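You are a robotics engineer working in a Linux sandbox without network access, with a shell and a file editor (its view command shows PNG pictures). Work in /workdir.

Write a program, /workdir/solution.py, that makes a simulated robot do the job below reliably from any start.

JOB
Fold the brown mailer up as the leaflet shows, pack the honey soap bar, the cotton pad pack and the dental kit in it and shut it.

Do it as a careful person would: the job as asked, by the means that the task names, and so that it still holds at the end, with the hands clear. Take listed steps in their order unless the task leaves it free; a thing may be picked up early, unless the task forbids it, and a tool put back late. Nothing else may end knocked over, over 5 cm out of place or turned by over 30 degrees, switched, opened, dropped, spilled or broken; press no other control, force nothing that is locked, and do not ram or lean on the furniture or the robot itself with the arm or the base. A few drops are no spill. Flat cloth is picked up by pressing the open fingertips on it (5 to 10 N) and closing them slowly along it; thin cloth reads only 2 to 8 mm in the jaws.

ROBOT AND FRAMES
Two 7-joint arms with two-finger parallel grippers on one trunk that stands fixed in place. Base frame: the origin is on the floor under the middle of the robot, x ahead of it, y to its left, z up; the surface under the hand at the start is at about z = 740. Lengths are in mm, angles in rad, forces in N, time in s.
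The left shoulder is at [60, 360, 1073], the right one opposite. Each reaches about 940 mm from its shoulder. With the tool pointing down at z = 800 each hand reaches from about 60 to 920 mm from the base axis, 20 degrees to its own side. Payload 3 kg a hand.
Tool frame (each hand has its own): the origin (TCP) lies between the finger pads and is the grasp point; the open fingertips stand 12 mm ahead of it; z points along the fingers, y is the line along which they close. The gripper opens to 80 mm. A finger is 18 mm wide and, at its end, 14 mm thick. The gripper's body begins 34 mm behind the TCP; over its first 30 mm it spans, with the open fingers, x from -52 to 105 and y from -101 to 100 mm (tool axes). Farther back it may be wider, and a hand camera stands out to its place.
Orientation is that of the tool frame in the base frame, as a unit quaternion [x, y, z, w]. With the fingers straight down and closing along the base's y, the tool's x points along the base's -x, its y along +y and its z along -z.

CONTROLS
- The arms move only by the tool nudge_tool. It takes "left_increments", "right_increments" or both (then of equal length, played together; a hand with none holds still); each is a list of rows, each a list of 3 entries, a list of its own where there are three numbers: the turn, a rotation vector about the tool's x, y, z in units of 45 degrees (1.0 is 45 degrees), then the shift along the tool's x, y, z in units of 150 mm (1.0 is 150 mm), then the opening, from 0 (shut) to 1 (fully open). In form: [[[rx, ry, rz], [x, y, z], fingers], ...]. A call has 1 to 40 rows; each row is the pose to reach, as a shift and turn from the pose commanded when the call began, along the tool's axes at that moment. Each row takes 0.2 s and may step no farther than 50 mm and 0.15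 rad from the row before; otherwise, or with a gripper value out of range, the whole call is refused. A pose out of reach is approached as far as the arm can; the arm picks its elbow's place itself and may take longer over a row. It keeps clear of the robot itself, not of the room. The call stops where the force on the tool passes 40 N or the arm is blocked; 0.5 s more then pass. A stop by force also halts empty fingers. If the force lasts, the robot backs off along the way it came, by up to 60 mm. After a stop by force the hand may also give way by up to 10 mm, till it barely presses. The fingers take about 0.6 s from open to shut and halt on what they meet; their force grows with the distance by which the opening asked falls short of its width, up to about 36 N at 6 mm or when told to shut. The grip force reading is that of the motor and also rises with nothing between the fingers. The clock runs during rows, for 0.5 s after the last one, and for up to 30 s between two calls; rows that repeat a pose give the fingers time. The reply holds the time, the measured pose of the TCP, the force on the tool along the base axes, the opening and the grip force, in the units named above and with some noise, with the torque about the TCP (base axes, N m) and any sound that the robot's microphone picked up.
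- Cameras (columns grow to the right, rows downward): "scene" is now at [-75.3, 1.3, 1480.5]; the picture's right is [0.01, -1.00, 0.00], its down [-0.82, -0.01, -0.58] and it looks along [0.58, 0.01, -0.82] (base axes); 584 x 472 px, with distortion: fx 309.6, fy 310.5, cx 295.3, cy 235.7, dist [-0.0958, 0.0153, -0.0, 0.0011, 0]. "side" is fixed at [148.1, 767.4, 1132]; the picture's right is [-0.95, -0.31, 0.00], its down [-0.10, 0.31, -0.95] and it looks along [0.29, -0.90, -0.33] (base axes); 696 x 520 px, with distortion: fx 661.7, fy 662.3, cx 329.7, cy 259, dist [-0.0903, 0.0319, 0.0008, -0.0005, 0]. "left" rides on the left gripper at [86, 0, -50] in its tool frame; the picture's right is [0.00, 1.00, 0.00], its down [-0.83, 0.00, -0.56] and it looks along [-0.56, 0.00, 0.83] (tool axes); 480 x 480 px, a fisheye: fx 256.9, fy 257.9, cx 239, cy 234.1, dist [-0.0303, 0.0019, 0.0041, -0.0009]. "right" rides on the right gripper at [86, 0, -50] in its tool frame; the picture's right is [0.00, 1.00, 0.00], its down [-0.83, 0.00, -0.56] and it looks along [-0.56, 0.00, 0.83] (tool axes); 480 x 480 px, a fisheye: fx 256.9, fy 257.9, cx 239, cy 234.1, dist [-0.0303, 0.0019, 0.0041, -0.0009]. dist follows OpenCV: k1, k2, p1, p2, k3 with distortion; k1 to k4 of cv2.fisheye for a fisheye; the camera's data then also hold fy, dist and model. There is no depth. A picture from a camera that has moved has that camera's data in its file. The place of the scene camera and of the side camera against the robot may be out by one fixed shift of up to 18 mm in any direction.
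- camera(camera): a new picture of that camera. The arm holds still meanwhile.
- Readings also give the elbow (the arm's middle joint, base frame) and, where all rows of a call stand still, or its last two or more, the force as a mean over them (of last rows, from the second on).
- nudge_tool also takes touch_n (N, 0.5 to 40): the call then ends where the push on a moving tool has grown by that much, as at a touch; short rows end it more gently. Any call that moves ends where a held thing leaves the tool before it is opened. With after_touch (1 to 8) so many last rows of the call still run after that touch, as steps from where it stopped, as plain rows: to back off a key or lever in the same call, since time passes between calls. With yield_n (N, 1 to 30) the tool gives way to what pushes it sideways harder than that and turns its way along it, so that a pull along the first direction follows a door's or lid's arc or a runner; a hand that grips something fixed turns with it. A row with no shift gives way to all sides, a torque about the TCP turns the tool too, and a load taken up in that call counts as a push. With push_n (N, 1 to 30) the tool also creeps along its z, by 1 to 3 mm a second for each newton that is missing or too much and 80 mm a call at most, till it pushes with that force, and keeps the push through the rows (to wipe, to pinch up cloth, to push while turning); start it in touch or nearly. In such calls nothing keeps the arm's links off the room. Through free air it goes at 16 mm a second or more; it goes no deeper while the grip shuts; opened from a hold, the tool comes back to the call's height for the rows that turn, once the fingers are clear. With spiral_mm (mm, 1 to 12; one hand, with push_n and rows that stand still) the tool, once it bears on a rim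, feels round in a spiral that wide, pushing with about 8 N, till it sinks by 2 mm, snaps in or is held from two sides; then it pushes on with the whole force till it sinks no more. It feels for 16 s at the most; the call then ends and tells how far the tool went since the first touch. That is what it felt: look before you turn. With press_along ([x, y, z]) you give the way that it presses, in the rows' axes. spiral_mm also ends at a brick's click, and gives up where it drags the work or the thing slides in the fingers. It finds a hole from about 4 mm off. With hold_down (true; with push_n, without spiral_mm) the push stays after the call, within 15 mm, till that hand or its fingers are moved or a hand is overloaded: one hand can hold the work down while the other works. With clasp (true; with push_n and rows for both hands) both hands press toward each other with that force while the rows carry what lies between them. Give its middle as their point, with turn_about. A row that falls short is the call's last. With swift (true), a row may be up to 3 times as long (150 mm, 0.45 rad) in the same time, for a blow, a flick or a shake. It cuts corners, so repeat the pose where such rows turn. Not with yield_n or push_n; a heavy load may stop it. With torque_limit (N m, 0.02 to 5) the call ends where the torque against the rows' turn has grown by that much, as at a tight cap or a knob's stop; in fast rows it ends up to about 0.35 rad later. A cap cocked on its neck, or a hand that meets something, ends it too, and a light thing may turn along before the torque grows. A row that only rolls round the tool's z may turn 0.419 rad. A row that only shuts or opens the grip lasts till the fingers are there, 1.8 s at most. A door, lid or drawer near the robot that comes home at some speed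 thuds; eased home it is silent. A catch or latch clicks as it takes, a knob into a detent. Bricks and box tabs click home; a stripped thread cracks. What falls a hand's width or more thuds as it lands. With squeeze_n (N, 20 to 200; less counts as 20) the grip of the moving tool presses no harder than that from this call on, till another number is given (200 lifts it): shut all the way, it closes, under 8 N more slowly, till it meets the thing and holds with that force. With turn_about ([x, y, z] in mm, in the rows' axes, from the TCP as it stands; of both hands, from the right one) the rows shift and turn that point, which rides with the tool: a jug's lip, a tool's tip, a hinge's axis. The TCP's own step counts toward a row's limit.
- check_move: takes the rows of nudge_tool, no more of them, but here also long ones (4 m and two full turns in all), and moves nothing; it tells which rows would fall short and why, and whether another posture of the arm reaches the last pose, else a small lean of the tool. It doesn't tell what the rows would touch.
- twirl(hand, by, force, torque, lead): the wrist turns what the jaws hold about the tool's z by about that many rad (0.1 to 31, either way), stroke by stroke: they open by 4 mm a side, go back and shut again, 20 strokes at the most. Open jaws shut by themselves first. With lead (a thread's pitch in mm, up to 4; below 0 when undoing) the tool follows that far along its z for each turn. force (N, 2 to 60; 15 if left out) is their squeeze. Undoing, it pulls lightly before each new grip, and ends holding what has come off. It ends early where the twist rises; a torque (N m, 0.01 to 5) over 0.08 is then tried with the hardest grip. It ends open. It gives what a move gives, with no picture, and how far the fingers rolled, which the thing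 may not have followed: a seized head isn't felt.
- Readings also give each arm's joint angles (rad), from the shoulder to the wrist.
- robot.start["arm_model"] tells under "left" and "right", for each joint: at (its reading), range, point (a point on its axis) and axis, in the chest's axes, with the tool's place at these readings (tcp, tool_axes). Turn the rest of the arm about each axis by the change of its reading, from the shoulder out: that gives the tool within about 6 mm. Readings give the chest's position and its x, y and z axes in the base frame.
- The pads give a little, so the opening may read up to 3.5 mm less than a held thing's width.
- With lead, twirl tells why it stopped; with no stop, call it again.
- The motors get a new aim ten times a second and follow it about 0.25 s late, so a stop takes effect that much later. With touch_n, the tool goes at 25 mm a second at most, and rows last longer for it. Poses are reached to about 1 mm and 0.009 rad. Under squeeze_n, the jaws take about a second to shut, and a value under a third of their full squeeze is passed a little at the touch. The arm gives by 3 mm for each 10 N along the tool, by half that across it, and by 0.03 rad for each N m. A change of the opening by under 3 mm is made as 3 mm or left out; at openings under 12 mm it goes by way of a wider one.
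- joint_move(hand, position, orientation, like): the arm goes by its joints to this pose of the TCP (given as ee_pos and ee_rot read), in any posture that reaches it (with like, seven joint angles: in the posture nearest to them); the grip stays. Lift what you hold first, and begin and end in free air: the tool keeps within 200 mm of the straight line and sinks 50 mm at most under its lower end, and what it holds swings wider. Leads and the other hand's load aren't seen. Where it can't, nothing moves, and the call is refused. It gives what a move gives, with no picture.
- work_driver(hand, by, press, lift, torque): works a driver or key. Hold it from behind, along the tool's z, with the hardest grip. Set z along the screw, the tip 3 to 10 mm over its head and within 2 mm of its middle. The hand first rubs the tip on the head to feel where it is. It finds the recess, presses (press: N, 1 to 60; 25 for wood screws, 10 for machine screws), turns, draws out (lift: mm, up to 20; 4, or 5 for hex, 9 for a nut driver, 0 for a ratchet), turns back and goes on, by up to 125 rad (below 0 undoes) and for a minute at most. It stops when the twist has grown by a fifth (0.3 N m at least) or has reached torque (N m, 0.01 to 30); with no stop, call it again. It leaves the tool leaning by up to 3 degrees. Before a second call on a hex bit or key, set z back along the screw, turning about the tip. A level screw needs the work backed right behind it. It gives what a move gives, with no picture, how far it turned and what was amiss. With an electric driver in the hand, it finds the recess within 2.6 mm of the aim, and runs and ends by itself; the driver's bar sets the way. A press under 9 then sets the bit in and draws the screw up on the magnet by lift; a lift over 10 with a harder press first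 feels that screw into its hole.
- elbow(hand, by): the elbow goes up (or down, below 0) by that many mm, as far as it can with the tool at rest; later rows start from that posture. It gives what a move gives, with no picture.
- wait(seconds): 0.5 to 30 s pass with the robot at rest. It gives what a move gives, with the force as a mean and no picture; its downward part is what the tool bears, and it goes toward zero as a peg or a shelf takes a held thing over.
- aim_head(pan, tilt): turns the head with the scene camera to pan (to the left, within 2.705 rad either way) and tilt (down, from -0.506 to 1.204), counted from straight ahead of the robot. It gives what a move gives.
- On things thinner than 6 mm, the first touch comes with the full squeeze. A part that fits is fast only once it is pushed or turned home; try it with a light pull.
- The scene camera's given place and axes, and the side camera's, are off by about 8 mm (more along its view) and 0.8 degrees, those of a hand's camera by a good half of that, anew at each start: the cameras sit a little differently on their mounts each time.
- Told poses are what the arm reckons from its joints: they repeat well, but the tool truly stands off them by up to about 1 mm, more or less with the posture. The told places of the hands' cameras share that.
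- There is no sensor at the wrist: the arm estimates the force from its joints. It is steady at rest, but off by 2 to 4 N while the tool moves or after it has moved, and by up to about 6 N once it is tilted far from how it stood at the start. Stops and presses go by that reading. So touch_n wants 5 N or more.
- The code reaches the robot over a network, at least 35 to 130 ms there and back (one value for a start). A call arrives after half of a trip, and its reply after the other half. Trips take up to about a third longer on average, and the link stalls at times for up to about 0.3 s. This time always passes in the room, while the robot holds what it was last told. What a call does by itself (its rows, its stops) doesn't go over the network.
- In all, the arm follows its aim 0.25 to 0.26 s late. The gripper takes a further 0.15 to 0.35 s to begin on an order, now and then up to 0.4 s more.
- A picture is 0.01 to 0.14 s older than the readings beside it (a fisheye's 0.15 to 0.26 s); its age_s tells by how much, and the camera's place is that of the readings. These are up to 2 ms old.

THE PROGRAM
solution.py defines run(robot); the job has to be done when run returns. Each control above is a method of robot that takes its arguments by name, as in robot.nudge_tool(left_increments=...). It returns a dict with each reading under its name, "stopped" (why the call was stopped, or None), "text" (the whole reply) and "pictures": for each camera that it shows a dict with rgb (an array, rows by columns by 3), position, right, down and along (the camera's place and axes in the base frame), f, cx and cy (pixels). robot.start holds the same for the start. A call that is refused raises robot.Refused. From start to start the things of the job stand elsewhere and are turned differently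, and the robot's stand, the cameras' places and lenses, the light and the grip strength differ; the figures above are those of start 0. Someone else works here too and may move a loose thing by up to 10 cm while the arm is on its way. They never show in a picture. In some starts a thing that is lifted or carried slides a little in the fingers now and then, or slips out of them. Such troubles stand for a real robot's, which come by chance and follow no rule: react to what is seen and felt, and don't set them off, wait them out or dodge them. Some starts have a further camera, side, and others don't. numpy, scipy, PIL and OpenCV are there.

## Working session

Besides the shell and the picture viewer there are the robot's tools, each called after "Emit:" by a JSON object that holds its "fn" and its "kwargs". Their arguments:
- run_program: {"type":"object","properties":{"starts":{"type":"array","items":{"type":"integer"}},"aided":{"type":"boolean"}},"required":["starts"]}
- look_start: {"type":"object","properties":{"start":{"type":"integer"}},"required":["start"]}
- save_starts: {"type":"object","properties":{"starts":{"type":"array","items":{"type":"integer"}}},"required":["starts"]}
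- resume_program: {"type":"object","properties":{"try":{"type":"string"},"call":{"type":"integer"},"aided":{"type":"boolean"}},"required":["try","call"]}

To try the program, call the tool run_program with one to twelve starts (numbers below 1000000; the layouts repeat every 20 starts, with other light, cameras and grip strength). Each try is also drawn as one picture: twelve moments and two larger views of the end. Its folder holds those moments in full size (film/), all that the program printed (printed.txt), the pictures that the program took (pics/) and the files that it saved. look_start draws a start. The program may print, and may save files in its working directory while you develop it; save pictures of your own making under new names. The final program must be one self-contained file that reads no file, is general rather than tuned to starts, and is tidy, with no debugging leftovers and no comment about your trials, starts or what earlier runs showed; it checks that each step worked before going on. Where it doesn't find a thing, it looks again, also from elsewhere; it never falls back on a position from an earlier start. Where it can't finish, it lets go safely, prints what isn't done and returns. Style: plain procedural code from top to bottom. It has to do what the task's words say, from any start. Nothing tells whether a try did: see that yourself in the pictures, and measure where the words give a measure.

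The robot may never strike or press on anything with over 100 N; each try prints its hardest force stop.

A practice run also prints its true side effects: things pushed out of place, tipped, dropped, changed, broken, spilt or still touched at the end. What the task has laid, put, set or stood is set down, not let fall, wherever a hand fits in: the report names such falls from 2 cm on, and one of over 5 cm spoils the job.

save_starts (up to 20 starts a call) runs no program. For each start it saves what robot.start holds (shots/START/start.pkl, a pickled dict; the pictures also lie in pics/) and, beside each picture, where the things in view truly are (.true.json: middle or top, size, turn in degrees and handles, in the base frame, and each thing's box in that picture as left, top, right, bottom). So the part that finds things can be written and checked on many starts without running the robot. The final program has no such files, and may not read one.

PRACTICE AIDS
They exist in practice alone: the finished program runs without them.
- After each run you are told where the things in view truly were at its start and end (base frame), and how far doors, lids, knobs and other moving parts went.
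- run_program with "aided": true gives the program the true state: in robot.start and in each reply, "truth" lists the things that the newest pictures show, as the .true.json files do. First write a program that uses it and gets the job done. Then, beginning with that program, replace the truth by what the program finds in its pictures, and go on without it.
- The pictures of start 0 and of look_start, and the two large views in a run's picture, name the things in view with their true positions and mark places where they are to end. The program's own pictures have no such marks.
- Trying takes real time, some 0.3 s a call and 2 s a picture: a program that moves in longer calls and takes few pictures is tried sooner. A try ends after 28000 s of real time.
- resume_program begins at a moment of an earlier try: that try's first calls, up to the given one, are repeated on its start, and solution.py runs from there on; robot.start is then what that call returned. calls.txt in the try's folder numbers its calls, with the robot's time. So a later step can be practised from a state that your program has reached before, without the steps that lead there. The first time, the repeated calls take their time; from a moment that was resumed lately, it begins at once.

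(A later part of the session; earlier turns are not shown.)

Emit:
{"fn": "run_program", "kwargs": {"starts": [20,21,22,24,29,31,33,35,36,39], "aided": true}}

```text
start 20: the program ran to its end; ended at 859 s after 363 calls; force stops 0; side effects: none; picture: runs/075_start20/film.png
truly, at the start (base frame, mm): brown mailer middle [403.0, -194.0, 741.0], turned -76.0 degrees; honey soap bar middle [544.0, 147.0, 753.0], turned 45.0 degrees; brown mailer inside top [407.0, -193.0, 743.0], turned -76.0 degrees; cotton pad pack middle [496.0, 215.0, 752.0], turned 38.0 degrees; dental kit middle [453.0, 276.0, 752.0], turned 32.0 degrees; welcome goods tray middle [500.0, 209.0, 744.0], turned 35.0 degrees; brown mailer right lid wing middle [604.0, -258.0, 741.0], turned to 0.0 degrees (shut 90.0, open 0.0); brown mailer right back ear middle [519.0, -289.0, 741.0], turned to 0.0 degrees (shut 90.0, open 0.0); brown mailer lid middle [576.0, -150.0, 741.0], turned to -0.0 degrees (shut 90.0, open 0.0); brown mailer back wall middle [491.0, -172.0, 741.0], turned to -0.0 degrees (shut 90.0, open 0.0); brown mailer right outer wall middle [436.0, -321.0, 741.0], turned to -0.0 degrees (shut 90.0, open 0.0); brown mailer right wall top middle [444.0, -356.0, 741.0], turned to 0.0 degrees (shut 90.0, open 0.0); brown mailer right inner wall middle [453.0, -390.0, 741.0], turned to 0.0 degrees (shut 90.0, open 0.0); brown mailer tuck flap middle [658.0, -129.0, 741.0], turned to -0.0 degrees (shut 90.0, open 0.0); mailer leaflet middle [835.0, -217.0, 873.0], turned -96.0 degrees; brown mailer left lid wing middle [549.0, -43.0, 741.0], turned to 0.0 degrees (shut 90.0, open 0.0)
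truly, at the end (base frame, mm): brown mailer middle [486.0, -117.0, 741.0], turned -89.0 degrees; honey soap bar middle [512.0, -72.0, 752.0], turned 89.0 degrees; brown mailer inside top [490.0, -117.0, 743.0], turned -89.0 degrees; cotton pad pack middle [512.0, -161.0, 751.0], turned 92.0 degrees; dental kit middle [469.0, -109.0, 751.0], turned 91.0 degrees; brown mailer left lid wing middle [481.0, -31.0, 822.0], turned to 92.1 degrees (shut 90.0, open 0.0); brown mailer right lid wing middle [484.0, -203.0, 822.0], turned to 92.4 degrees (shut 90.0, open 0.0); brown mailer left wall top middle [484.0, -22.0, 807.0], turned to 89.4 degrees (shut 90.0, open 0.0); brown mailer right wall top middle [488.0, -212.0, 807.0], turned to 89.1 degrees (shut 90.0, open 0.0); brown mailer tuck flap middle [426.0, -118.0, 867.0], turned to 54.3 degrees (shut 90.0, open 0.0); brown mailer left front ear middle [452.0, -23.0, 772.0], turned to 89.5 degrees (shut 90.0, open 0.0); brown mailer left outer wall middle [484.0, -19.0, 774.0], turned to 89.6 degrees (shut 90.0, open 0.0); brown mailer right front ear middle [456.0, -213.0, 772.0], turned to 89.5 degrees (shut 90.0, open 0.0); brown mailer lid middle [498.0, -117.0, 841.0], turned to 50.9 degrees (shut 90.0, open 0.0); brown mailer right outer wall middle [488.0, -216.0, 774.0], turned to 89.6 degrees (shut 90.0, open 0.0); brown mailer left inner wall middle [484.0, -26.0, 775.0], turned to 90.0 degrees (shut 90.0, open 0.0)
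truly, parts that move: brown mailer right lid wing turns from 90 (shut) to 0 (open) degrees: 0 at the start, -0.7 to 156.5 on the way, 92.4 at the end; brown mailer right back ear turns from 90 (shut) to 0 (open) degrees: 0 at the start, 0 to 160.3 on the way, 89.5 at the end; brown mailer lid turns from 90 (shut) to 0 (open) degrees: -0 at the start, -73.4 to 86.2 on the way, 50.9 at the end; brown mailer back wall turns from 90 (shut) to 0 (open) degrees: -0 at the start, -0 to 137.9 on the way, 90.9 at the end; brown mailer right outer wall turns from 90 (shut) to 0 (open) degrees: -0 at the start, -0.1 to 90.1 on the way, 89.6 at the end; brown mailer right wall top turns from 90 (shut) to 0 (open) degrees: 0 at the start, 0 to 98 on the way, 89.1 at the end; brown mailer right inner wall turns from 90 (shut) to 0 (open) degrees: 0 at the start, 0 to 110.3 on the way, 90.3 at the end; brown mailer tuck flap turns from 90 (shut) to 0 (open) degrees: -0 at the start, -0.2 to 114 on the way, 54.3 at the end

start 21: the program ran to its end; ended at 908 s after 376 calls; force stops 1, the hardest at 44 N; side effects: none; picture: runs/075_start21/film.png
truly, at the start (base frame, mm): brown mailer middle [409.0, -165.0, 741.0], turned -62.0 degrees; honey soap bar middle [533.0, 259.0, 753.0], turned 152.0 degrees; brown mailer inside top [412.0, -164.0, 743.0], turned -62.0 degrees; cotton pad pack middle [482.0, 194.0, 752.0], turned 145.0 degrees; dental kit middle [436.0, 135.0, 752.0], turned 139.0 degrees; welcome goods tray middle [487.0, 200.0, 744.0], turned 142.0 degrees; brown mailer back wall middle [488.0, -124.0, 741.0], turned to -0.0 degrees (shut 90.0, open 0.0); brown mailer right back ear middle [543.0, -231.0, 741.0], turned to 0.0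 degrees (shut 90.0, open 0.0); brown mailer right lid wing middle [619.0, -181.0, 741.0], turned to 0.0 degrees (shut 90.0, open 0.0); brown mailer lid middle [567.0, -83.0, 741.0], turned to -0.0 degrees (shut 90.0, open 0.0); brown mailer right outer wall middle [469.0, -281.0, 741.0], turned to -0.0 degrees (shut 90.0, open 0.0); brown mailer tuck flap middle [642.0, -43.0, 741.0], turned to -0.0 degrees (shut 90.0, open 0.0); brown mailer right wall top middle [486.0, -313.0, 741.0], turned to 0.0 degrees (shut 90.0, open 0.0); brown mailer left lid wing middle [515.0, 16.0, 741.0], turned to 0.0 degrees (shut 90.0, open 0.0); brown mailer left back ear middle [431.0, -18.0, 741.0], turned to 0.0 degrees (shut 90.0, open 0.0); brown mailer right inner wall middle [503.0, -344.0, 741.0], turned to 0.0 degrees (shut 90.0, open 0.0)
truly, at the end (base frame, mm): brown mailer middle [449.0, -122.0, 741.0], turned -88.0 degrees; honey soap bar middle [474.0, -70.0, 752.0], turned -88.0 degrees; brown mailer inside top [453.0, -121.0, 743.0], turned -88.0 degrees; cotton pad pack middle [483.0, -164.0, 751.0], turned -88.0 degrees; dental kit middle [428.0, -113.0, 751.0], turned -86.0 degrees; brown mailer left lid wing middle [443.0, -36.0, 823.0], turned to 92.3 degrees (shut 90.0, open 0.0); brown mailer right lid wing middle [449.0, -208.0, 823.0], turned to 92.3 degrees (shut 90.0, open 0.0); brown mailer left wall top middle [445.0, -26.0, 807.0], turned to 88.8 degrees (shut 90.0, open 0.0); brown mailer right wall top middle [452.0, -217.0, 807.0], turned to 89.9 degrees (shut 90.0, open 0.0); brown mailer tuck flap middle [389.0, -124.0, 868.0], turned to 54.4 degrees (shut 90.0, open 0.0); brown mailer left outer wall middle [445.0, -23.0, 774.0], turned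 to 89.6 degrees (shut 90.0, open 0.0); brown mailer right front ear middle [420.0, -218.0, 772.0], turned to 89.5 degrees (shut 90.0, open 0.0); brown mailer right outer wall middle [452.0, -220.0, 774.0], turned to 89.6 degrees (shut 90.0, open 0.0); brown mailer left front ear middle [414.0, -28.0, 772.0], turned to 89.5 degrees (shut 90.0, open 0.0); brown mailer lid middle [461.0, -121.0, 841.0], turned to 50.5 degrees (shut 90.0, open 0.0); brown mailer left inner wall middle [446.0, -30.0, 775.0], turned to 90.6 degrees (shut 90.0, open 0.0)
truly, parts that move: brown mailer back wall turns from 90 (shut) to 0 (open) degrees: -0 at the start, -0 to 138 on the way, 90.7 at the end; brown mailer right back ear turns from 90 (shut) to 0 (open) degrees: 0 at the start, 0 to 161.3 on the way, 89.5 at the end; brown mailer right lid wing turns from 90 (shut) to 0 (open) degrees: 0 at the start, -0.8 to 156.1 on the way, 92.3 at the end; brown mailer lid turns from 90 (shut) to 0 (open) degrees: -0 at the start, -73.3 to 86.2 on the way, 50.5 at the end; brown mailer right outer wall turns from 90 (shut) to 0 (open) degrees: -0 at the start, -0 to 90.4 on the way, 89.6 at the end; brown mailer tuck flap turns from 90 (shut) to 0 (open) degrees: -0 at the start, -0 to 115.3 on the way, 54.4 at the end; brown mailer right wall top turns from 90 (shut) to 0 (open) degrees: 0 at the start, 0 to 98 on the way, 89.9 at the end; brown mailer left lid wing turns from 90 (shut) to 0 (open) degrees: 0 at the start, -1.2 to 155.8 on the way, 92.3 at the end

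start 22: the program ran to its end; ended at 100 s after 53 calls; force stops 0; side effects: none; picture: runs/075_start22/film.png
truly, at the start (base frame, mm): brown mailer middle [403.0, -296.0, 741.0], turned -85.0 degrees; honey soap bar middle [514.0, 89.0, 753.0], turned 104.0 degrees; brown mailer inside top [407.0, -296.0, 743.0], turned -85.0 degrees; cotton pad pack middle [431.0, 82.0, 752.0], turned 98.0 degrees; dental kit middle [357.0, 77.0, 752.0], turned 92.0 degrees; welcome goods tray middle [439.0, 83.0, 744.0], turned 94.0 degrees; brown mailer right back ear middle [502.0, -408.0, 741.0], turned to 0.0 degrees (shut 90.0, open 0.0); brown mailer right wall top middle [418.0, -463.0, 741.0], turned to 0.0 degrees (shut 90.0, open 0.0); brown mailer right outer wall middle [415.0, -427.0, 741.0], turned to -0.0 degrees (shut 90.0, open 0.0); brown mailer right inner wall middle [422.0, -498.0, 741.0], turned to 0.0 degrees (shut 90.0, open 0.0); brown mailer right lid wing middle [591.0, -390.0, 741.0], turned to 0.0 degrees (shut 90.0, open 0.0); brown mailer left inner wall middle [384.0, -95.0, 741.0], turned to 0.0 degrees (shut 90.0, open 0.0); brown mailer back wall middle [492.0, -288.0, 741.0], turned to -0.0 degrees (shut 90.0, open 0.0); brown mailer right front ear middle [326.0, -425.0, 741.0], turned to -0.0 degrees (shut 90.0, open 0.0); brown mailer lid middle [580.0, -280.0, 741.0], turned to -0.0 degrees (shut 90.0, open 0.0); brown mailer left wall top middle [387.0, -130.0, 741.0], turned to 0.0 degrees (shut 90.0, open 0.0)
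truly, at the end (base frame, mm): brown mailer middle [437.0, -264.0, 742.0], turned -85.0 degrees; honey soap bar middle [514.0, 89.0, 753.0], turned 104.0 degrees; brown mailer inside top [441.0, -263.0, 743.0], turned -85.0 degrees; cotton pad pack middle [431.0, 82.0, 752.0], turned 98.0 degrees; dental kit middle [357.0, 77.0, 752.0], turned 92.0 degrees; brown mailer left front ear middle [342.0, -151.0, 754.0], turned to -0.0 degrees (shut 90.0, open 0.0); brown mailer front wall middle [351.0, -271.0, 754.0], turned to 23.1 degrees (shut 90.0, open 0.0); brown mailer left outer wall middle [427.0, -133.0, 742.0], turned to -0.0 degrees (shut 90.0, open 0.0); brown mailer left wall top middle [424.0, -97.0, 742.0], turned to 0.0 degrees (shut 90.0, open 0.0); brown mailer left inner wall middle [421.0, -62.0, 742.0], turned to 0.0 degrees (shut 90.0, open 0.0); brown mailer left back ear middle [516.0, -136.0, 742.0], turned to 0.0 degrees (shut 90.0, open 0.0); brown mailer right front ear middle [361.0, -391.0, 754.0], turned to -0.0 degrees (shut 90.0, open 0.0); brown mailer back wall middle [527.0, -256.0, 742.0], turned to -0.0 degrees (shut 90.0, open 0.0); brown mailer right outer wall middle [448.0, -394.0, 742.0], turned to 0.0 degrees (shut 90.0, open 0.0); brown mailer right back ear middle [536.0, -377.0, 742.0], turned to 0.0 degrees (shut 90.0, open 0.0); brown mailer right wall top middle [451.0, -430.0, 742.0], turned to 0.0 degrees (shut 90.0, open 0.0)
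truly, parts that move: brown mailer right back ear turns from 90 (shut) to 0 (open) degrees: 0 at the start, 0 to 0 on the way, 0 at the end; brown mailer right wall top turns from 90 (shut) to 0 (open) degrees: 0 at the start, 0 to 0 on the way, 0 at the end; brown mailer right outer wall turns from 90 (shut) to 0 (open) degrees: -0 at the start, -0 to 0.3 on the way, 0 at the end; brown mailer right inner wall turns from 90 (shut) to 0 (open) degrees: 0 at the start, 0 to 0 on the way, 0 at the end; brown mailer right lid wing turns from 90 (shut) to 0 (open) degrees: 0 at the start, 0 to 0 on the way, 0 at the end; brown mailer left inner wall turns from 90 (shut) to 0 (open) degrees: 0 at the start, 0 to 0 on the way, 0 at the end; brown mailer back wall turns from 90 (shut) to 0 (open) degrees: -0 at the start, -0 to 2.8 on the way, -0 at the end; brown mailer right front ear turns from 90 (shut) to 0 (open) degrees: -0 at the start, -0 to -0 on the way, -0 at the end

start 24: the program ran to its end; ended at 791 s after 318 calls; force stops 0; side effects: none; picture: runs/075_start24/film.png
truly, at the start (base frame, mm): brown mailer middle [509.0, -272.0, 741.0], turned -71.0 degrees; honey soap bar middle [676.0, 138.0, 753.0], turned 124.0 degrees; brown mailer inside top [513.0, -270.0, 743.0], turned -71.0 degrees; cotton pad pack middle [599.0, 104.0, 752.0], turned 117.0 degrees; dental kit middle [532.0, 75.0, 752.0], turned 111.0 degrees; welcome goods tray middle [607.0, 108.0, 744.0], turned 114.0 degrees; brown mailer front wall middle [424.0, -301.0, 741.0], turned to 0.0 degrees (shut 90.0, open 0.0); brown mailer back wall middle [594.0, -242.0, 741.0], turned to -0.0 degrees (shut 90.0, open 0.0); brown mailer right outer wall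 middle [552.0, -395.0, 741.0], turned to -0.0 degrees (shut 90.0, open 0.0); brown mailer right front ear middle [465.0, -415.0, 741.0], turned to -0.0 degrees (shut 90.0, open 0.0); brown mailer right back ear middle [632.0, -356.0, 741.0], turned to 0.0 degrees (shut 90.0, open 0.0); brown mailer right wall top middle [564.0, -429.0, 741.0], turned to 0.0 degrees (shut 90.0, open 0.0); brown mailer left outer wall middle [466.0, -148.0, 741.0], turned to -0.0 degrees (shut 90.0, open 0.0); brown mailer left front ear middle [385.0, -187.0, 741.0], turned to -0.0 degrees (shut 90.0, open 0.0); brown mailer left back ear middle [553.0, -129.0, 741.0], turned to 0.0 degrees (shut 90.0, open 0.0); brown mailer right inner wall middle [575.0, -463.0, 741.0], turned to 0.0 degrees (shut 90.0, open 0.0)
truly, at the end (base frame, mm): brown mailer middle [444.0, -127.0, 741.0], turned -87.0 degrees; honey soap bar middle [467.0, -83.0, 752.0], turned 90.0 degrees; brown mailer inside top [448.0, -127.0, 743.0], turned -87.0 degrees; cotton pad pack middle [475.0, -171.0, 751.0], turned 93.0 degrees; dental kit middle [431.0, -125.0, 751.0], turned 91.0 degrees; brown mailer left wall top middle [439.0, -32.0, 807.0], turned to 89.1 degrees (shut 90.0, open 0.0); brown mailer right wall top middle [449.0, -222.0, 807.0], turned to 90.1 degrees (shut 90.0, open 0.0); brown mailer left lid wing middle [439.0, -42.0, 783.0], turned to 93.0 degrees (shut 90.0, open 0.0); brown mailer left outer wall middle [438.0, -29.0, 774.0], turned to 89.6 degrees (shut 90.0, open 0.0); brown mailer right lid wing middle [449.0, -213.0, 783.0], turned to 92.9 degrees (shut 90.0, open 0.0); brown mailer right front ear middle [417.0, -224.0, 773.0], turned to 89.5 degrees (shut 90.0, open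 0.0); brown mailer right outer wall middle [450.0, -226.0, 774.0], turned to 89.6 degrees (shut 90.0, open 0.0); brown mailer left front ear middle [406.0, -34.0, 773.0], turned to 89.5 degrees (shut 90.0, open 0.0); brown mailer left inner wall middle [439.0, -36.0, 775.0], turned to 90.2 degrees (shut 90.0, open 0.0); brown mailer right inner wall middle [449.0, -218.0, 775.0], turned to 89.3 degrees (shut 90.0, open 0.0); brown mailer left back ear middle [470.0, -30.0, 772.0], turned to 89.5 degrees (shut 90.0, open 0.0)
truly, parts that move: brown mailer front wall turns from 90 (shut) to 0 (open) degrees: 0 at the start, -37.6 to 122.9 on the way, 89.2 at the end; brown mailer back wall turns from 90 (shut) to 0 (open) degrees: -0 at the start, -0 to 137.9 on the way, 91.2 at the end; brown mailer right outer wall turns from 90 (shut) to 0 (open) degrees: -0 at the start, -0.1 to 90.2 on the way, 89.6 at the end; brown mailer right front ear turns from 90 (shut) to 0 (open) degrees: -0 at the start, -0 to 157.6 on the way, 89.5 at the end; brown mailer right back ear turns from 90 (shut) to 0 (open) degrees: 0 at the start, 0 to 161.9 on the way, 89.5 at the end; brown mailer right wall top turns from 90 (shut) to 0 (open) degrees: 0 at the start, 0 to 98.2 on the way, 90.1 at the end; brown mailer left outer wall turns from 90 (shut) to 0 (open) degrees: -0 at the start, -2.7 to 90 on the way, 89.6 at the end; brown mailer left front ear turns from 90 (shut) to 0 (open) degrees: -0 at the start, -0 to 159.3 on the way, 89.5 at the end

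start 29: the program ran to its end; ended at 862 s after 355 calls; force stops 0; side effects: none; picture: runs/075_start29/film.png
truly, at the start (base frame, mm): brown mailer middle [530.0, -153.0, 741.0], turned -162.0 degrees; honey soap bar middle [510.0, 265.0, 753.0], turned 152.0 degrees; brown mailer inside top [531.0, -157.0, 743.0], turned -162.0 degrees; cotton pad pack middle [459.0, 199.0, 752.0], turned 145.0 degrees; dental kit middle [414.0, 141.0, 752.0], turned 140.0 degrees; brown mailer left back ear middle [672.0, -200.0, 741.0], turned to 0.0 degrees (shut 90.0, open 0.0); brown mailer left lid wing middle [691.0, -289.0, 741.0], turned to 0.0 degrees (shut 90.0, open 0.0); brown mailer left outer wall middle [654.0, -112.0, 741.0], turned to -0.0 degrees (shut 90.0, open 0.0); brown mailer left wall top middle [688.0, -101.0, 741.0], turned to 0.0 degrees (shut 90.0, open 0.0); brown mailer back wall middle [558.0, -239.0, 741.0], turned to -0.0 degrees (shut 90.0, open 0.0); brown mailer left inner wall middle [722.0, -90.0, 741.0], turned to 0.0 degrees (shut 90.0, open 0.0); brown mailer lid middle [585.0, -323.0, 741.0], turned to -0.0 degrees (shut 90.0, open 0.0); mailer leaflet middle [918.0, -199.0, 873.0], turned -89.0 degrees; welcome goods tray middle [464.0, 206.0, 744.0], turned 142.0 degrees; brown mailer left front ear middle [617.0, -31.0, 741.0], turned to -0.0 degrees (shut 90.0, open 0.0); brown mailer tuck flap middle [611.0, -403.0, 741.0], turned to -0.0 degrees (shut 90.0, open 0.0)
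truly, at the end (base frame, mm): brown mailer middle [438.0, -119.0, 741.0], turned -87.0 degrees; honey soap bar middle [466.0, -76.0, 752.0], turned -88.0 degrees; brown mailer inside top [442.0, -119.0, 743.0], turned -87.0 degrees; cotton pad pack middle [468.0, -160.0, 751.0], turned -87.0 degrees; dental kit middle [426.0, -116.0, 751.0], turned -86.0 degrees; brown mailer left wall top middle [432.0, -24.0, 807.0], turned to 89.3 degrees (shut 90.0, open 0.0); brown mailer right wall top middle [444.0, -214.0, 807.0], turned to 87.9 degrees (shut 90.0, open 0.0); brown mailer left lid wing middle [432.0, -33.0, 784.0], turned to 92.6 degrees (shut 90.0, open 0.0); brown mailer right lid wing middle [442.0, -205.0, 784.0], turned to 92.3 degrees (shut 90.0, open 0.0); brown mailer left outer wall middle [432.0, -21.0, 774.0], turned to 89.6 degrees (shut 90.0, open 0.0); brown mailer right front ear middle [411.0, -216.0, 773.0], turned to 89.5 degrees (shut 90.0, open 0.0); brown mailer right outer wall middle [444.0, -217.0, 774.0], turned to 89.6 degrees (shut 90.0, open 0.0); brown mailer left front ear middle [400.0, -26.0, 773.0], turned to 89.5 degrees (shut 90.0, open 0.0); brown mailer left inner wall middle [432.0, -28.0, 775.0], turned to 90.1 degrees (shut 90.0, open 0.0); brown mailer right inner wall middle [443.0, -210.0, 775.0], turned to 91.4 degrees (shut 90.0, open 0.0); brown mailer left back ear middle [463.0, -22.0, 772.0], turned to 89.5 degrees (shut 90.0, open 0.0)
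truly, parts that move: brown mailer left back ear turns from 90 (shut) to 0 (open) degrees: 0 at the start, -0.5 to 158.8 on the way, 89.5 at the end; brown mailer left lid wing turns from 90 (shut) to 0 (open) degrees: 0 at the start, -1.3 to 156.5 on the way, 92.6 at the end; brown mailer left outer wall turns from 90 (shut) to 0 (open) degrees: -0 at the start, -2.2 to 90.4 on the way, 89.6 at the end; brown mailer left wall top turns from 90 (shut) to 0 (open) degrees: 0 at the start, 0 to 98.3 on the way, 89.3 at the end; brown mailer back wall turns from 90 (shut) to 0 (open) degrees: -0 at the start, -0 to 137.6 on the way, 91.2 at the end; brown mailer left inner wall turns from 90 (shut) to 0 (open) degrees: 0 at the start, 0 to 104.8 on the way, 90.1 at the end; brown mailer lid turns from 90 (shut) to 0 (open) degrees: -0 at the start, -72.6 to 87.8 on the way, 87.8 at the end; brown mailer left front ear turns from 90 (shut) to 0 (open) degrees: -0 at the start, -0 to 160.2 on the way, 89.5 at the end

start 31: the program ran to its end; ended at 818 s after 332 calls; force stops 0; side effects: none; picture: runs/075_start31/film.png
truly, at the start (base frame, mm): brown mailer middle [511.0, -179.0, 741.0], turned -110.0 degrees; honey soap bar middle [659.0, 152.0, 753.0], turned 97.0 degrees; brown mailer inside top [515.0, -181.0, 743.0], turned -110.0 degrees; cotton pad pack middle [576.0, 157.0, 752.0], turned 90.0 degrees; dental kit middle [502.0, 161.0, 752.0], turned 84.0 degrees; welcome goods tray middle [584.0, 156.0, 744.0], turned 87.0 degrees; brown mailer right outer wall middle [466.0, -302.0, 741.0], turned to -0.0 degrees (shut 90.0, open 0.0); brown mailer back wall middle [596.0, -211.0, 741.0], turned to -0.0 degrees (shut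 90.0, open 0.0); brown mailer front wall middle [427.0, -148.0, 741.0], turned to 0.0 degrees (shut 90.0, open 0.0); brown mailer right back ear middle [552.0, -323.0, 741.0], turned to 0.0 degrees (shut 90.0, open 0.0); brown mailer right front ear middle [386.0, -262.0, 741.0], turned to -0.0 degrees (shut 90.0, open 0.0); brown mailer right wall top middle [453.0, -336.0, 741.0], turned to 0.0 degrees (shut 90.0, open 0.0); brown mailer right inner wall middle [441.0, -369.0, 741.0], turned to 0.0 degrees (shut 90.0, open 0.0); brown mailer left outer wall middle [556.0, -56.0, 741.0], turned to -0.0 degrees (shut 90.0, open 0.0); brown mailer lid middle [678.0, -241.0, 741.0], turned to -0.0 degrees (shut 90.0, open 0.0); brown mailer right lid wing middle [640.0, -345.0, 741.0], turned to 0.0 degrees (shut 90.0, open 0.0)
truly, at the end (base frame, mm): brown mailer middle [446.0, -117.0, 741.0], turned -86.0 degrees; honey soap bar middle [470.0, -77.0, 752.0], turned 91.0 degrees; brown mailer inside top [450.0, -117.0, 743.0], turned -86.0 degrees; cotton pad pack middle [475.0, -161.0, 751.0], turned 93.0 degrees; dental kit middle [433.0, -116.0, 751.0], turned 94.0 degrees; brown mailer left wall top middle [440.0, -22.0, 807.0], turned to 88.6 degrees (shut 90.0, open 0.0); brown mailer right wall top middle [453.0, -212.0, 807.0], turned to 88.2 degrees (shut 90.0, open 0.0); brown mailer right lid wing middle [452.0, -204.0, 782.0], turned to 90.6 degrees (shut 90.0, open 0.0); brown mailer right front ear middle [421.0, -215.0, 773.0], turned to 89.5 degrees (shut 90.0, open 0.0); brown mailer left lid wing middle [440.0, -32.0, 782.0], turned to 93.5 degrees (shut 90.0, open 0.0); brown mailer left outer wall middle [440.0, -19.0, 774.0], turned to 89.6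 degrees (shut 90.0, open 0.0); brown mailer right outer wall middle [453.0, -216.0, 774.0], turned to 89.6 degrees (shut 90.0, open 0.0); brown mailer left front ear middle [408.0, -25.0, 773.0], turned to 89.5 degrees (shut 90.0, open 0.0); brown mailer left inner wall middle [440.0, -26.0, 775.0], turned to 90.8 degrees (shut 90.0, open 0.0); brown mailer right inner wall middle [453.0, -209.0, 775.0], turned to 91.2 degrees (shut 90.0, open 0.0); brown mailer left back ear middle [471.0, -20.0, 772.0], turned to 89.5 degrees (shut 90.0, open 0.0)
truly, parts that move: brown mailer right outer wall turns from 90 (shut) to 0 (open) degrees: -0 at the start, -0 to 90 on the way, 89.6 at the end; brown mailer back wall turns from 90 (shut) to 0 (open) degrees: -0 at the start, -0 to 137.9 on the way, 91.2 at the end; brown mailer front wall turns from 90 (shut) to 0 (open) degrees: 0 at the start, -37.3 to 118.9 on the way, 89.2 at the end; brown mailer right back ear turns from 90 (shut) to 0 (open) degrees: 0 at the start, 0 to 161.1 on the way, 89.5 at the end; brown mailer right front ear turns from 90 (shut) to 0 (open) degrees: -0 at the start, -0 to 160.1 on the way, 89.5 at the end; brown mailer right wall top turns from 90 (shut) to 0 (open) degrees: 0 at the start, 0 to 98.1 on the way, 88.2 at the end; brown mailer right inner wall turns from 90 (shut) to 0 (open) degrees: 0 at the start, 0 to 109.8 on the way, 91.2 at the end; brown mailer left outer wall turns from 90 (shut) to 0 (open) degrees: -0 at the start, -2.7 to 89.9 on the way, 89.6 at the end

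start 33: the program ran to its end; ended at 761 s after 304 calls; force stops 0; side effects: none; picture: runs/075_start33/film.png
truly, at the start (base frame, mm): brown mailer middle [430.0, -127.0, 741.0], turned -110.0 degrees; honey soap bar middle [462.0, 213.0, 753.0], turned -34.0 degrees; brown mailer inside top [434.0, -129.0, 743.0], turned -110.0 degrees; cotton pad pack middle [520.0, 272.0, 752.0], turned -41.0 degrees; dental kit middle [572.0, 326.0, 752.0], turned -47.0 degrees; welcome goods tray middle [514.0, 267.0, 744.0], turned -44.0 degrees; brown mailer lid middle [598.0, -188.0, 741.0], turned to -0.0 degrees (shut 90.0, open 0.0); brown mailer left lid wing middle [636.0, -84.0, 741.0], turned to 0.0 degrees (shut 90.0, open 0.0); mailer leaflet middle [838.0, -175.0, 873.0], turned -81.0 degrees; brown mailer tuck flap middle [677.0, -217.0, 741.0], turned to -0.0 degrees (shut 90.0, open 0.0); brown mailer back wall middle [515.0, -158.0, 741.0], turned to -0.0 degrees (shut 90.0, open 0.0); brown mailer left back ear middle [554.0, -44.0, 741.0], turned to 0.0 degrees (shut 90.0, open 0.0); brown mailer right lid wing middle [560.0, -292.0, 741.0], turned to 0.0 degrees (shut 90.0, open 0.0); brown mailer right back ear middle [472.0, -271.0, 741.0], turned to 0.0 degrees (shut 90.0, open 0.0); brown mailer left inner wall middle [499.0, 63.0, 741.0], turned to 0.0 degrees (shut 90.0, open 0.0); brown mailer left outer wall middle [475.0, -4.0, 741.0], turned to -0.0 degrees (shut 90.0, open 0.0)
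truly, at the end (base frame, mm): brown mailer middle [435.0, -126.0, 741.0], turned -86.0 degrees; honey soap bar middle [459.0, -85.0, 752.0], turned 91.0 degrees; brown mailer inside top [439.0, -126.0, 743.0], turned -86.0 degrees; cotton pad pack middle [464.0, -168.0, 751.0], turned 93.0 degrees; dental kit middle [423.0, -124.0, 751.0], turned -88.0 degrees; brown mailer left wall top middle [428.0, -31.0, 807.0], turned to 88.7 degrees (shut 90.0, open 0.0); brown mailer right wall top middle [441.0, -221.0, 807.0], turned to 89.7 degrees (shut 90.0, open 0.0); brown mailer left lid wing middle [429.0, -41.0, 782.0], turned to 93.1 degrees (shut 90.0, open 0.0); brown mailer left outer wall middle [428.0, -28.0, 774.0], turned to 89.6 degrees (shut 90.0, open 0.0); brown mailer right front ear middle [409.0, -223.0, 773.0], turned to 89.5 degrees (shut 90.0, open 0.0); brown mailer right lid wing middle [440.0, -212.0, 782.0], turned to 92.6 degrees (shut 90.0, open 0.0); brown mailer right outer wall middle [441.0, -225.0, 774.0], turned to 89.6 degrees (shut 90.0, open 0.0); brown mailer left front ear middle [396.0, -34.0, 773.0], turned to 89.5 degrees (shut 90.0, open 0.0); brown mailer left inner wall middle [429.0, -35.0, 775.0], turned to 90.6 degrees (shut 90.0, open 0.0); brown mailer right inner wall middle [440.0, -218.0, 775.0], turned to 89.6 degrees (shut 90.0, open 0.0); brown mailer left back ear middle [460.0, -29.0, 772.0], turned to 89.5 degrees (shut 90.0, open 0.0)
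truly, parts that move: brown mailer lid turns from 90 (shut) to 0 (open) degrees: -0 at the start, -73.5 to 89.2 on the way, 89.2 at the end; brown mailer left lid wing turns from 90 (shut) to 0 (open) degrees: 0 at the start, -1.3 to 156.9 on the way, 93.1 at the end; brown mailer tuck flap turns from 90 (shut) to 0 (open) degrees: -0 at the start, -0 to 118.8 on the way, 90.4 at the end; brown mailer back wall turns from 90 (shut) to 0 (open) degrees: -0 at the start, -0 to 137.7 on the way, 91.2 at the end; brown mailer left back ear turns from 90 (shut) to 0 (open) degrees: 0 at the start, -0.5 to 159.3 on the way, 89.5 at the end; brown mailer right lid wing turns from 90 (shut) to 0 (open) degrees: 0 at the start, -1 to 156.8 on the way, 92.6 at the end; brown mailer right back ear turns from 90 (shut) to 0 (open) degrees: 0 at the start, 0 to 160.7 on the way, 89.5 at the end; brown mailer left inner wall turns from 90 (shut) to 0 (open) degrees: 0 at the start, 0 to 105.1 on the way, 90.6 at the end

start 35: the program ran to its end; ended at 769 s after 304 calls; force stops 0; side effects: none; picture: runs/075_start35/film.png
truly, at the start (base frame, mm): brown mailer middle [509.0, -188.0, 741.0], turned -111.0 degrees; honey soap bar middle [473.0, 116.0, 753.0], turned -64.0 degrees; brown mailer inside top [513.0, -190.0, 743.0], turned -111.0 degrees; cotton pad pack middle [553.0, 138.0, 752.0], turned -71.0 degrees; dental kit middle [624.0, 158.0, 752.0], turned -77.0 degrees; welcome goods tray middle [545.0, 136.0, 744.0], turned -74.0 degrees; brown mailer back wall middle [594.0, -220.0, 741.0], turned to -0.0 degrees (shut 90.0, open 0.0); brown mailer lid middle [676.0, -252.0, 741.0], turned to -0.0 degrees (shut 90.0, open 0.0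); brown mailer left back ear middle [635.0, -107.0, 741.0], turned to 0.0 degrees (shut 90.0, open 0.0); brown mailer right back ear middle [549.0, -332.0, 741.0], turned to 0.0 degrees (shut 90.0, open 0.0); brown mailer left outer wall middle [556.0, -66.0, 741.0], turned to -0.0 degrees (shut 90.0, open 0.0); brown mailer right outer wall middle [463.0, -311.0, 741.0], turned to -0.0 degrees (shut 90.0, open 0.0); brown mailer front wall middle [426.0, -156.0, 741.0], turned to 0.0 degrees (shut 90.0, open 0.0); brown mailer left inner wall middle [582.0, 1.0, 741.0], turned to 0.0 degrees (shut 90.0, open 0.0); brown mailer left lid wing middle [716.0, -148.0, 741.0], turned to 0.0 degrees (shut 90.0, open 0.0); brown mailer right lid wing middle [637.0, -356.0, 741.0], turned to 0.0 degrees (shut 90.0, open 0.0)
truly, at the end (base frame, mm): brown mailer middle [444.0, -127.0, 741.0], turned -85.0 degrees; honey soap bar middle [470.0, -82.0, 752.0], turned -86.0 degrees; brown mailer inside top [448.0, -127.0, 743.0], turned -85.0 degrees; cotton pad pack middle [475.0, -169.0, 751.0], turned -85.0 degrees; dental kit middle [432.0, -125.0, 751.0], turned -86.0 degrees; brown mailer left wall top middle [436.0, -32.0, 807.0], turned to 88.1 degrees (shut 90.0, open 0.0); brown mailer right wall top middle [452.0, -222.0, 807.0], turned to 88.3 degrees (shut 90.0, open 0.0); brown mailer left lid wing middle [436.0, -41.0, 783.0], turned to 92.1 degrees (shut 90.0, open 0.0); brown mailer left outer wall middle [435.0, -29.0, 774.0], turned to 89.6 degrees (shut 90.0, open 0.0); brown mailer right front ear middle [420.0, -225.0, 773.0], turned to 89.5 degrees (shut 90.0, open 0.0); brown mailer right lid wing middle [451.0, -213.0, 783.0], turned to 92.5 degrees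 (shut 90.0, open 0.0); brown mailer right outer wall middle [452.0, -225.0, 774.0], turned to 89.6 degrees (shut 90.0, open 0.0); brown mailer left inner wall middle [436.0, -36.0, 775.0], turned to 91.3 degrees (shut 90.0, open 0.0); brown mailer left front ear middle [403.0, -35.0, 773.0], turned to 89.5 degrees (shut 90.0, open 0.0); brown mailer right inner wall middle [452.0, -218.0, 775.0], turned to 91.1 degrees (shut 90.0, open 0.0); brown mailer left back ear middle [467.0, -30.0, 772.0], turned to 89.5 degrees (shut 90.0, open 0.0)
truly, parts that move: brown mailer back wall turns from 90 (shut) to 0 (open) degrees: -0 at the start, -0 to 138.1 on the way, 91.2 at the end; brown mailer lid turns from 90 (shut) to 0 (open) degrees: -0 at the start, -72.7 to 88.8 on the way, 88.8 at the end; brown mailer left back ear turns from 90 (shut) to 0 (open) degrees: 0 at the start, -0.9 to 158.5 on the way, 89.5 at the end; brown mailer right back ear turns from 90 (shut) to 0 (open) degrees: 0 at the start, 0 to 159.1 on the way, 89.5 at the end; brown mailer left outer wall turns from 90 (shut) to 0 (open) degrees: -0 at the start, -2.6 to 90 on the way, 89.6 at the end; brown mailer right outer wall turns from 90 (shut) to 0 (open) degrees: -0 at the start, -0 to 90.1 on the way, 89.6 at the end; brown mailer front wall turns from 90 (shut) to 0 (open) degrees: 0 at the start, -38.5 to 118.6 on the way, 89.2 at the end; brown mailer left inner wall turns from 90 (shut) to 0 (open) degrees: 0 at the start, 0 to 103.7 on the way, 91.3 at the end

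start 36: the program ran to its end; ended at 887 s after 372 calls; force stops 1, the hardest at 40 N; side effects: dental kit was let fall 3 cm into its place; picture: runs/075_start36/film.png
truly, at the start (base frame, mm): brown mailer middle [506.0, -288.0, 741.0], turned -90.0 degrees; honey soap bar middle [456.0, 165.0, 753.0], turned -173.0 degrees; brown mailer inside top [510.0, -288.0, 743.0], turned -90.0 degrees; cotton pad pack middle [452.0, 82.0, 752.0], turned 180.0 degrees; dental kit middle [447.0, 8.0, 752.0], turned 174.0 degrees; welcome goods tray middle [452.0, 90.0, 744.0], turned 177.0 degrees; brown mailer left inner wall middle [506.0, -86.0, 741.0], turned to 0.0 degrees (shut 90.0, open 0.0); brown mailer front wall middle [416.0, -288.0, 741.0], turned to 0.0 degrees (shut 90.0, open 0.0); brown mailer right outer wall middle [506.0, -419.0, 741.0], turned to -0.0 degrees (shut 90.0, open 0.0); brown mailer right front ear middle [417.0, -409.0, 741.0], turned to -0.0 degrees (shut 90.0, open 0.0); brown mailer back wall middle [596.0, -288.0, 741.0], turned to -0.0 degrees (shut 90.0, open 0.0); brown mailer right wall top middle [506.0, -455.0, 741.0], turned to 0.0 degrees (shut 90.0, open 0.0); brown mailer left wall top middle [506.0, -121.0, 741.0], turned to 0.0 degrees (shut 90.0, open 0.0); brown mailer right back ear middle [595.0, -409.0, 741.0], turned to 0.0 degrees (shut 90.0, open 0.0); brown mailer left outer wall middle [506.0, -157.0, 741.0], turned to -0.0 degrees (shut 90.0, open 0.0); brown mailer left front ear middle [418.0, -168.0, 741.0], turned to -0.0 degrees (shut 90.0, open 0.0)
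truly, at the end (base frame, mm): brown mailer middle [468.0, -148.0, 741.0], turned -88.0 degrees; honey soap bar middle [479.0, -105.0, 752.0], turned -87.0 degrees; brown mailer inside top [472.0, -148.0, 743.0], turned -88.0 degrees; cotton pad pack middle [485.0, -202.0, 751.0], turned -88.0 degrees; dental kit middle [427.0, -151.0, 751.0], turned -88.0 degrees; brown mailer right lid wing middle [468.0, -234.0, 825.0], turned to 92.4 degrees (shut 90.0, open 0.0); brown mailer left lid wing middle [463.0, -62.0, 825.0], turned to 91.6 degrees (shut 90.0, open 0.0); brown mailer right wall top middle [471.0, -243.0, 807.0], turned to 89.2 degrees (shut 90.0, open 0.0); brown mailer left wall top middle [465.0, -53.0, 807.0], turned to 87.1 degrees (shut 90.0, open 0.0); brown mailer tuck flap middle [414.0, -150.0, 866.0], turned to 68.4 degrees (shut 90.0, open 0.0); brown mailer right front ear middle [439.0, -244.0, 772.0], turned to 89.5 degrees (shut 90.0, open 0.0); brown mailer right outer wall middle [471.0, -247.0, 774.0], turned to 89.6 degrees (shut 90.0, open 0.0); brown mailer lid middle [481.0, -148.0, 843.0], turned to 48.1 degrees (shut 90.0, open 0.0); brown mailer left outer wall middle [464.0, -50.0, 774.0], turned to 89.6 degrees (shut 90.0, open 0.0); brown mailer left front ear middle [433.0, -54.0, 772.0], turned to 89.5 degrees (shut 90.0, open 0.0); welcome goods tray middle [452.0, 90.0, 744.0], turned 177.0 degrees
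truly, parts that move: brown mailer left inner wall turns from 90 (shut) to 0 (open) degrees: 0 at the start, 0 to 104.5 on the way, 92.2 at the end; brown mailer front wall turns from 90 (shut) to 0 (open) degrees: 0 at the start, -36.6 to 118.6 on the way, 90.6 at the end; brown mailer right outer wall turns from 90 (shut) to 0 (open) degrees: -0 at the start, -0 to 90.3 on the way, 89.6 at the end; brown mailer right front ear turns from 90 (shut) to 0 (open) degrees: -0 at the start, -0 to 159.5 on the way, 89.5 at the end; brown mailer back wall turns from 90 (shut) to 0 (open) degrees: -0 at the start, -0 to 137.6 on the way, 90.8 at the end; brown mailer right wall top turns from 90 (shut) to 0 (open) degrees: 0 at the start, 0 to 98 on the way, 89.2 at the end; brown mailer left wall top turns from 90 (shut) to 0 (open) degrees: 0 at the start, 0 to 98.2 on the way, 87.1 at the end; brown mailer right back ear turns from 90 (shut) to 0 (open) degrees: 0 at the start, 0 to 160.3 on the way, 89.5 at the end

start 39: the program ran to its end; ended at 799 s after 324 calls; force stops 0; side effects: none; picture: runs/075_start39/film.png
truly, at the start (base frame, mm): brown mailer middle [499.0, -199.0, 741.0], turned -103.0 degrees; honey soap bar middle [497.0, 249.0, 753.0], turned -173.0 degrees; brown mailer inside top [503.0, -200.0, 743.0], turned -103.0 degrees; cotton pad pack middle [494.0, 166.0, 752.0], turned -179.0 degrees; dental kit middle [491.0, 92.0, 752.0], turned 175.0 degrees; brown mailer back wall middle [587.0, -219.0, 741.0], turned to -0.0 degrees (shut 90.0, open 0.0); brown mailer left back ear middle [612.0, -101.0, 741.0], turned to 0.0 degrees (shut 90.0, open 0.0); brown mailer left outer wall middle [528.0, -71.0, 741.0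], turned to -0.0 degrees (shut 90.0, open 0.0); brown mailer lid middle [673.0, -238.0, 741.0], turned to -0.0 degrees (shut 90.0, open 0.0); brown mailer front wall middle [411.0, -179.0, 741.0], turned to 0.0 degrees (shut 90.0, open 0.0); brown mailer right back ear middle [559.0, -336.0, 741.0], turned to 0.0 degrees (shut 90.0, open 0.0); brown mailer right outer wall middle [470.0, -327.0, 741.0], turned to -0.0 degrees (shut 90.0, open 0.0); brown mailer left wall top middle [536.0, -36.0, 741.0], turned to 0.0 degrees (shut 90.0, open 0.0); brown mailer left lid wing middle [698.0, -130.0, 741.0], turned to 0.0 degrees (shut 90.0, open 0.0); brown mailer left front ear middle [439.0, -62.0, 741.0], turned to -0.0 degrees (shut 90.0, open 0.0); welcome goods tray middle [494.0, 174.0, 744.0], turned 177.0 degrees
truly, at the end (base frame, mm): brown mailer middle [439.0, -117.0, 741.0], turned -87.0 degrees; honey soap bar middle [466.0, -74.0, 752.0], turned -85.0 degrees; brown mailer inside top [443.0, -117.0, 743.0], turned -87.0 degrees; cotton pad pack middle [469.0, -157.0, 751.0], turned -86.0 degrees; dental kit middle [428.0, -114.0, 751.0], turned -87.0 degrees; brown mailer left wall top middle [434.0, -22.0, 807.0], turned to 89.4 degrees (shut 90.0, open 0.0); brown mailer right wall top middle [444.0, -212.0, 807.0], turned to 89.7 degrees (shut 90.0, open 0.0); brown mailer left outer wall middle [433.0, -19.0, 774.0], turned to 89.6 degrees (shut 90.0, open 0.0); brown mailer left lid wing middle [435.0, -31.0, 780.0], turned to 92.4 degrees (shut 90.0, open 0.0); brown mailer right front ear middle [412.0, -214.0, 773.0], turned to 89.5 degrees (shut 90.0, open 0.0); brown mailer right outer wall middle [444.0, -216.0, 774.0], turned to 89.6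 degrees (shut 90.0, open 0.0); brown mailer left front ear middle [401.0, -24.0, 773.0], turned to 89.5 degrees (shut 90.0, open 0.0); brown mailer left inner wall middle [434.0, -26.0, 775.0], turned to 90.0 degrees (shut 90.0, open 0.0); brown mailer right lid wing middle [445.0, -203.0, 780.0], turned to 92.0 degrees (shut 90.0, open 0.0); brown mailer right inner wall middle [444.0, -208.0, 775.0], turned to 89.6 degrees (shut 90.0, open 0.0); brown mailer left back ear middle [465.0, -20.0, 772.0], turned to 89.5 degrees (shut 90.0, open 0.0)
truly, parts that move: brown mailer back wall turns from 90 (shut) to 0 (open) degrees: -0 at the start, -0 to 138.2 on the way, 91.1 at the end; brown mailer left back ear turns from 90 (shut) to 0 (open) degrees: 0 at the start, -0.5 to 158.9 on the way, 89.5 at the end; brown mailer left outer wall turns from 90 (shut) to 0 (open) degrees: -0 at the start, -2.9 to 90 on the way, 89.6 at the end; brown mailer lid turns from 90 (shut) to 0 (open) degrees: -0 at the start, -72.8 to 91.2 on the way, 91.2 at the end; brown mailer front wall turns from 90 (shut) to 0 (open) degrees: 0 at the start, -38.7 to 120.1 on the way, 89.2 at the end; brown mailer right back ear turns from 90 (shut) to 0 (open) degrees: 0 at the start, 0 to 159.8 on the way, 89.5 at the end; brown mailer right outer wall turns from 90 (shut) to 0 (open) degrees: -0 at the start, -0.1 to 90.3 on the way, 89.6 at the end; brown mailer left wall top turns from 90 (shut) to 0 (open) degrees: 0 at the start, 0 to 97.9 on the way, 89.4 at the end
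```

```bash
cd /workdir
cat > dev/g.sh <<'P'
#!/bin/bash
# usage: g.sh RUN_startN regex [width]
grep -E "$2" /workdir/runs/$1/log.txt | sed -E 's/q\[[^]]*\]//g; s/ +/ /g; s/\[ /[/g; s/ [lr](fe|be|o|t|i)=[-0-9]+//g; s/; the commanded.*//; s/ F=(89|9[012]) B=(89|9[012])//; s/ lg=9. rg=9.//; s/, 74[01]\]/]/; s/ stale.*$//; s/stopped in row/row/; s/the force on the tool//' | cut -c1-${3:-170}
P
chmod +x dev/g.sh; for s in 20 39; do echo == $s; dev/g.sh 075_start$s "shut_lid|press_lid|LOOK.*(lid|tuck)" | head -24; done
```

```text
== 20
## LOOK11 c206 t532 bend the lid back: L=-42 T=52 M[421, -169] y-86 t0
## LOOK21 c302 t761 raise the lid: L=5 T=68 M[434, -116] y-86 t0
304 t769 shut_lid:952 |r [0 48 176] F[-1 0 -1] w80 L=5 T=68 M[434, -116] y-86 t0 
305 t772 shut_lid:956 |r [0 21 146] F[0 -1 2] w80 L=18 T=89 M[434, -117] y-86 t0 
306 t773 shut_lid:956 |r [0 16 137] F[-1 -1 2] w70 L=24 T=106 M[438, -116] y-86 t0 
307 t775 shut_lid:956 |r [0 2 136] F[1 1 1] w45 L=29 T=107 M[439, -116] y-86 t0 
308 t776 shut_lid:956 |r [0 1 130] F[0 0 2] w38 L=35 T=113 M[444, -116] y-86 t0 
309 t778 shut_lid:956 |r [0 -14 111] F[0 0 2] w38 L=51 T=108 M[447, -116] y-86 t0 
310 t780 shut_lid:956 |r [0 -18 101] F[1 3 7] w38 L=58 T=104 M[450, -116, 742] y-86 t0 
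311 t782 shut_lid:956 |r [0 -21 98] F[4 6 38] w43 L=58 T=105 M[449, -116, 743] y-86 t1 
312 t785 shut_lid:958 |r [0 -33 89] F[-1 0 1] w52 L=67 T=75 M[449, -116] y-86 t0 
313 t787 shut_lid:958 |r [0 -49 86] F[2 0 1] w80 L=67 T=67 M[440, -117] y-87 t0 
314 t788 shut_lid:959 |r [0 -53 75] F[-1 0 1] w80 L=76 T=67 M[440, -117, 742] y-87 t0 
315 t790 shut_lid:960 |r [0 -56 66] F[3 -2 8] w80 L=86 T=56 M[439, -118] y-87 t0 
316 t792 shut_lid:961 |r [0 -55 153] F[0 0 -1] w80 L=46 T=56 M[436, -118] y-87 t0 
## LOOK22 c321 t796 put the tuck flap in: L=46 T=56 M[436, -118] y-87 t0
322 t799 shut_lid:952 |r [0 -25 129] F[0 0 0] w80 L=46 T=56 M[436, -118] y-87 t0 
323 t801 shut_lid:956 |r [0 -12 119] F[-1 -1 0] w80 L=52 T=71 M[447, -117] y-87 t0 
324 t803 shut_lid:956 |r [0 -11 108] F[0 0 1] w70 L=60 T=74 M[460, -116] y-87 t0 
325 t804 shut_lid:956 |r [0 -23 101] F[0 0 1] w45 L=63 T=68 M[464, -116] y-87 t0 
326 t806 shut_lid:956 |r [0 -22 96] F[-1 0 1] w37 L=67 T=72 M[467, -116] y-87 t0 
327 t807 shut_lid:956 |r [0 -13 112] F[0 -1 0] w37 L=59 T=69 M[470, -116] y-87 t0 
328 t809 shut_lid:956 |r [0 -20 100] F[-1 0 1] w37 L=65 T=68 M[470, -116] y-87 t0 
329 t810 shut_lid:956 |r [-1 -24 87] F[-1 0 0] w37 L=72 T=68 M[470, -116] y-87 t0 
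== 39
## LOOK11 c201 t519 bend the lid back: L=-42 T=52 M[429, -190] y-86 t0
## LOOK21 c297 t752 raise the lid: L=5 T=68 M[436, -117] y-86 t0
299 t760 shut_lid:952 |r [0 46 176] F[-2 -1 0] w79 L=5 T=68 M[436, -117] y-86 t0 
300 t763 shut_lid:956 |r [0 19 147] F[-3 1 1] w79 L=19 T=89 M[436, -117] y-86 t0 
301 t765 shut_lid:956 |r [-1 15 137] F[-2 0 2] w69 L=25 T=104 M[441, -116] y-86 t0 
302 t766 shut_lid:956 |r [0 1 137] F[-3 0 3] w45 L=28 T=105 M[440, -116] y-86 t0 
303 t768 shut_lid:956 |r [-1 0 131] F[-2 0 2] w37 L=35 T=115 M[444, -116] y-86 t0 
304 t770 shut_lid:956 |r [-1 -15 112] F[-2 1 1] w37 L=51 T=111 M[446, -116] y-86 t0 
305 t771 shut_lid:956 |r [0 -21 101] F[-1 2 1] w37 L=59 T=107 M[448, -116] y-86 t0 
306 t773 shut_lid:956 |r [0 -25 88] F[2 1 1] w36 L=68 T=105 M[450, -116] y-86 t0 
307 t774 shut_lid:958 |r [0 -34 89] F[-1 2 1] w52 L=66 T=104 M[447, -117] y-87 t0 
308 t776 shut_lid:958 |r [0 -50 87] F[-1 3 1] w80 L=66 T=104 M[440, -117] y-87 t0 
309 t778 shut_lid:959 |r [-1 -54 76] F[-1 2 3] w80 L=76 T=101 M[439, -117] y-87 t0 
310 t780 shut_lid:960 |r [-1 -57 65] F[-3 0 1] w80 L=87 T=92 M[439, -117] y-87 t0 
311 t782 shut_lid:961 |r [0 -58 154] F[0 2 -1] w80 L=87 T=92 M[439, -117] y-87 t0 
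## LOOK22 c316 t785 put the tuck flap in: L=87 T=92 M[439, -117] y-87 t0
317 t789 press_lid:966 |r [0 -43 83] F[-2 1 0] w60 L=87 T=92 M[439, -117] y-87 t0 
318 t792 press_lid:967 |r [0 -43 65] F[0 1 4] w60 L=91 T=88 M[439, -117] y-87 t0 
319 t795 press_lid:968 |r [1 -43 153] F[-2 0 -1] w60 L=91 T=88 M[439, -117] y-87 t0 
## LOOK23 c324 t798 press the lid home: L=91 T=88 M[439, -117] y-87 t0
```

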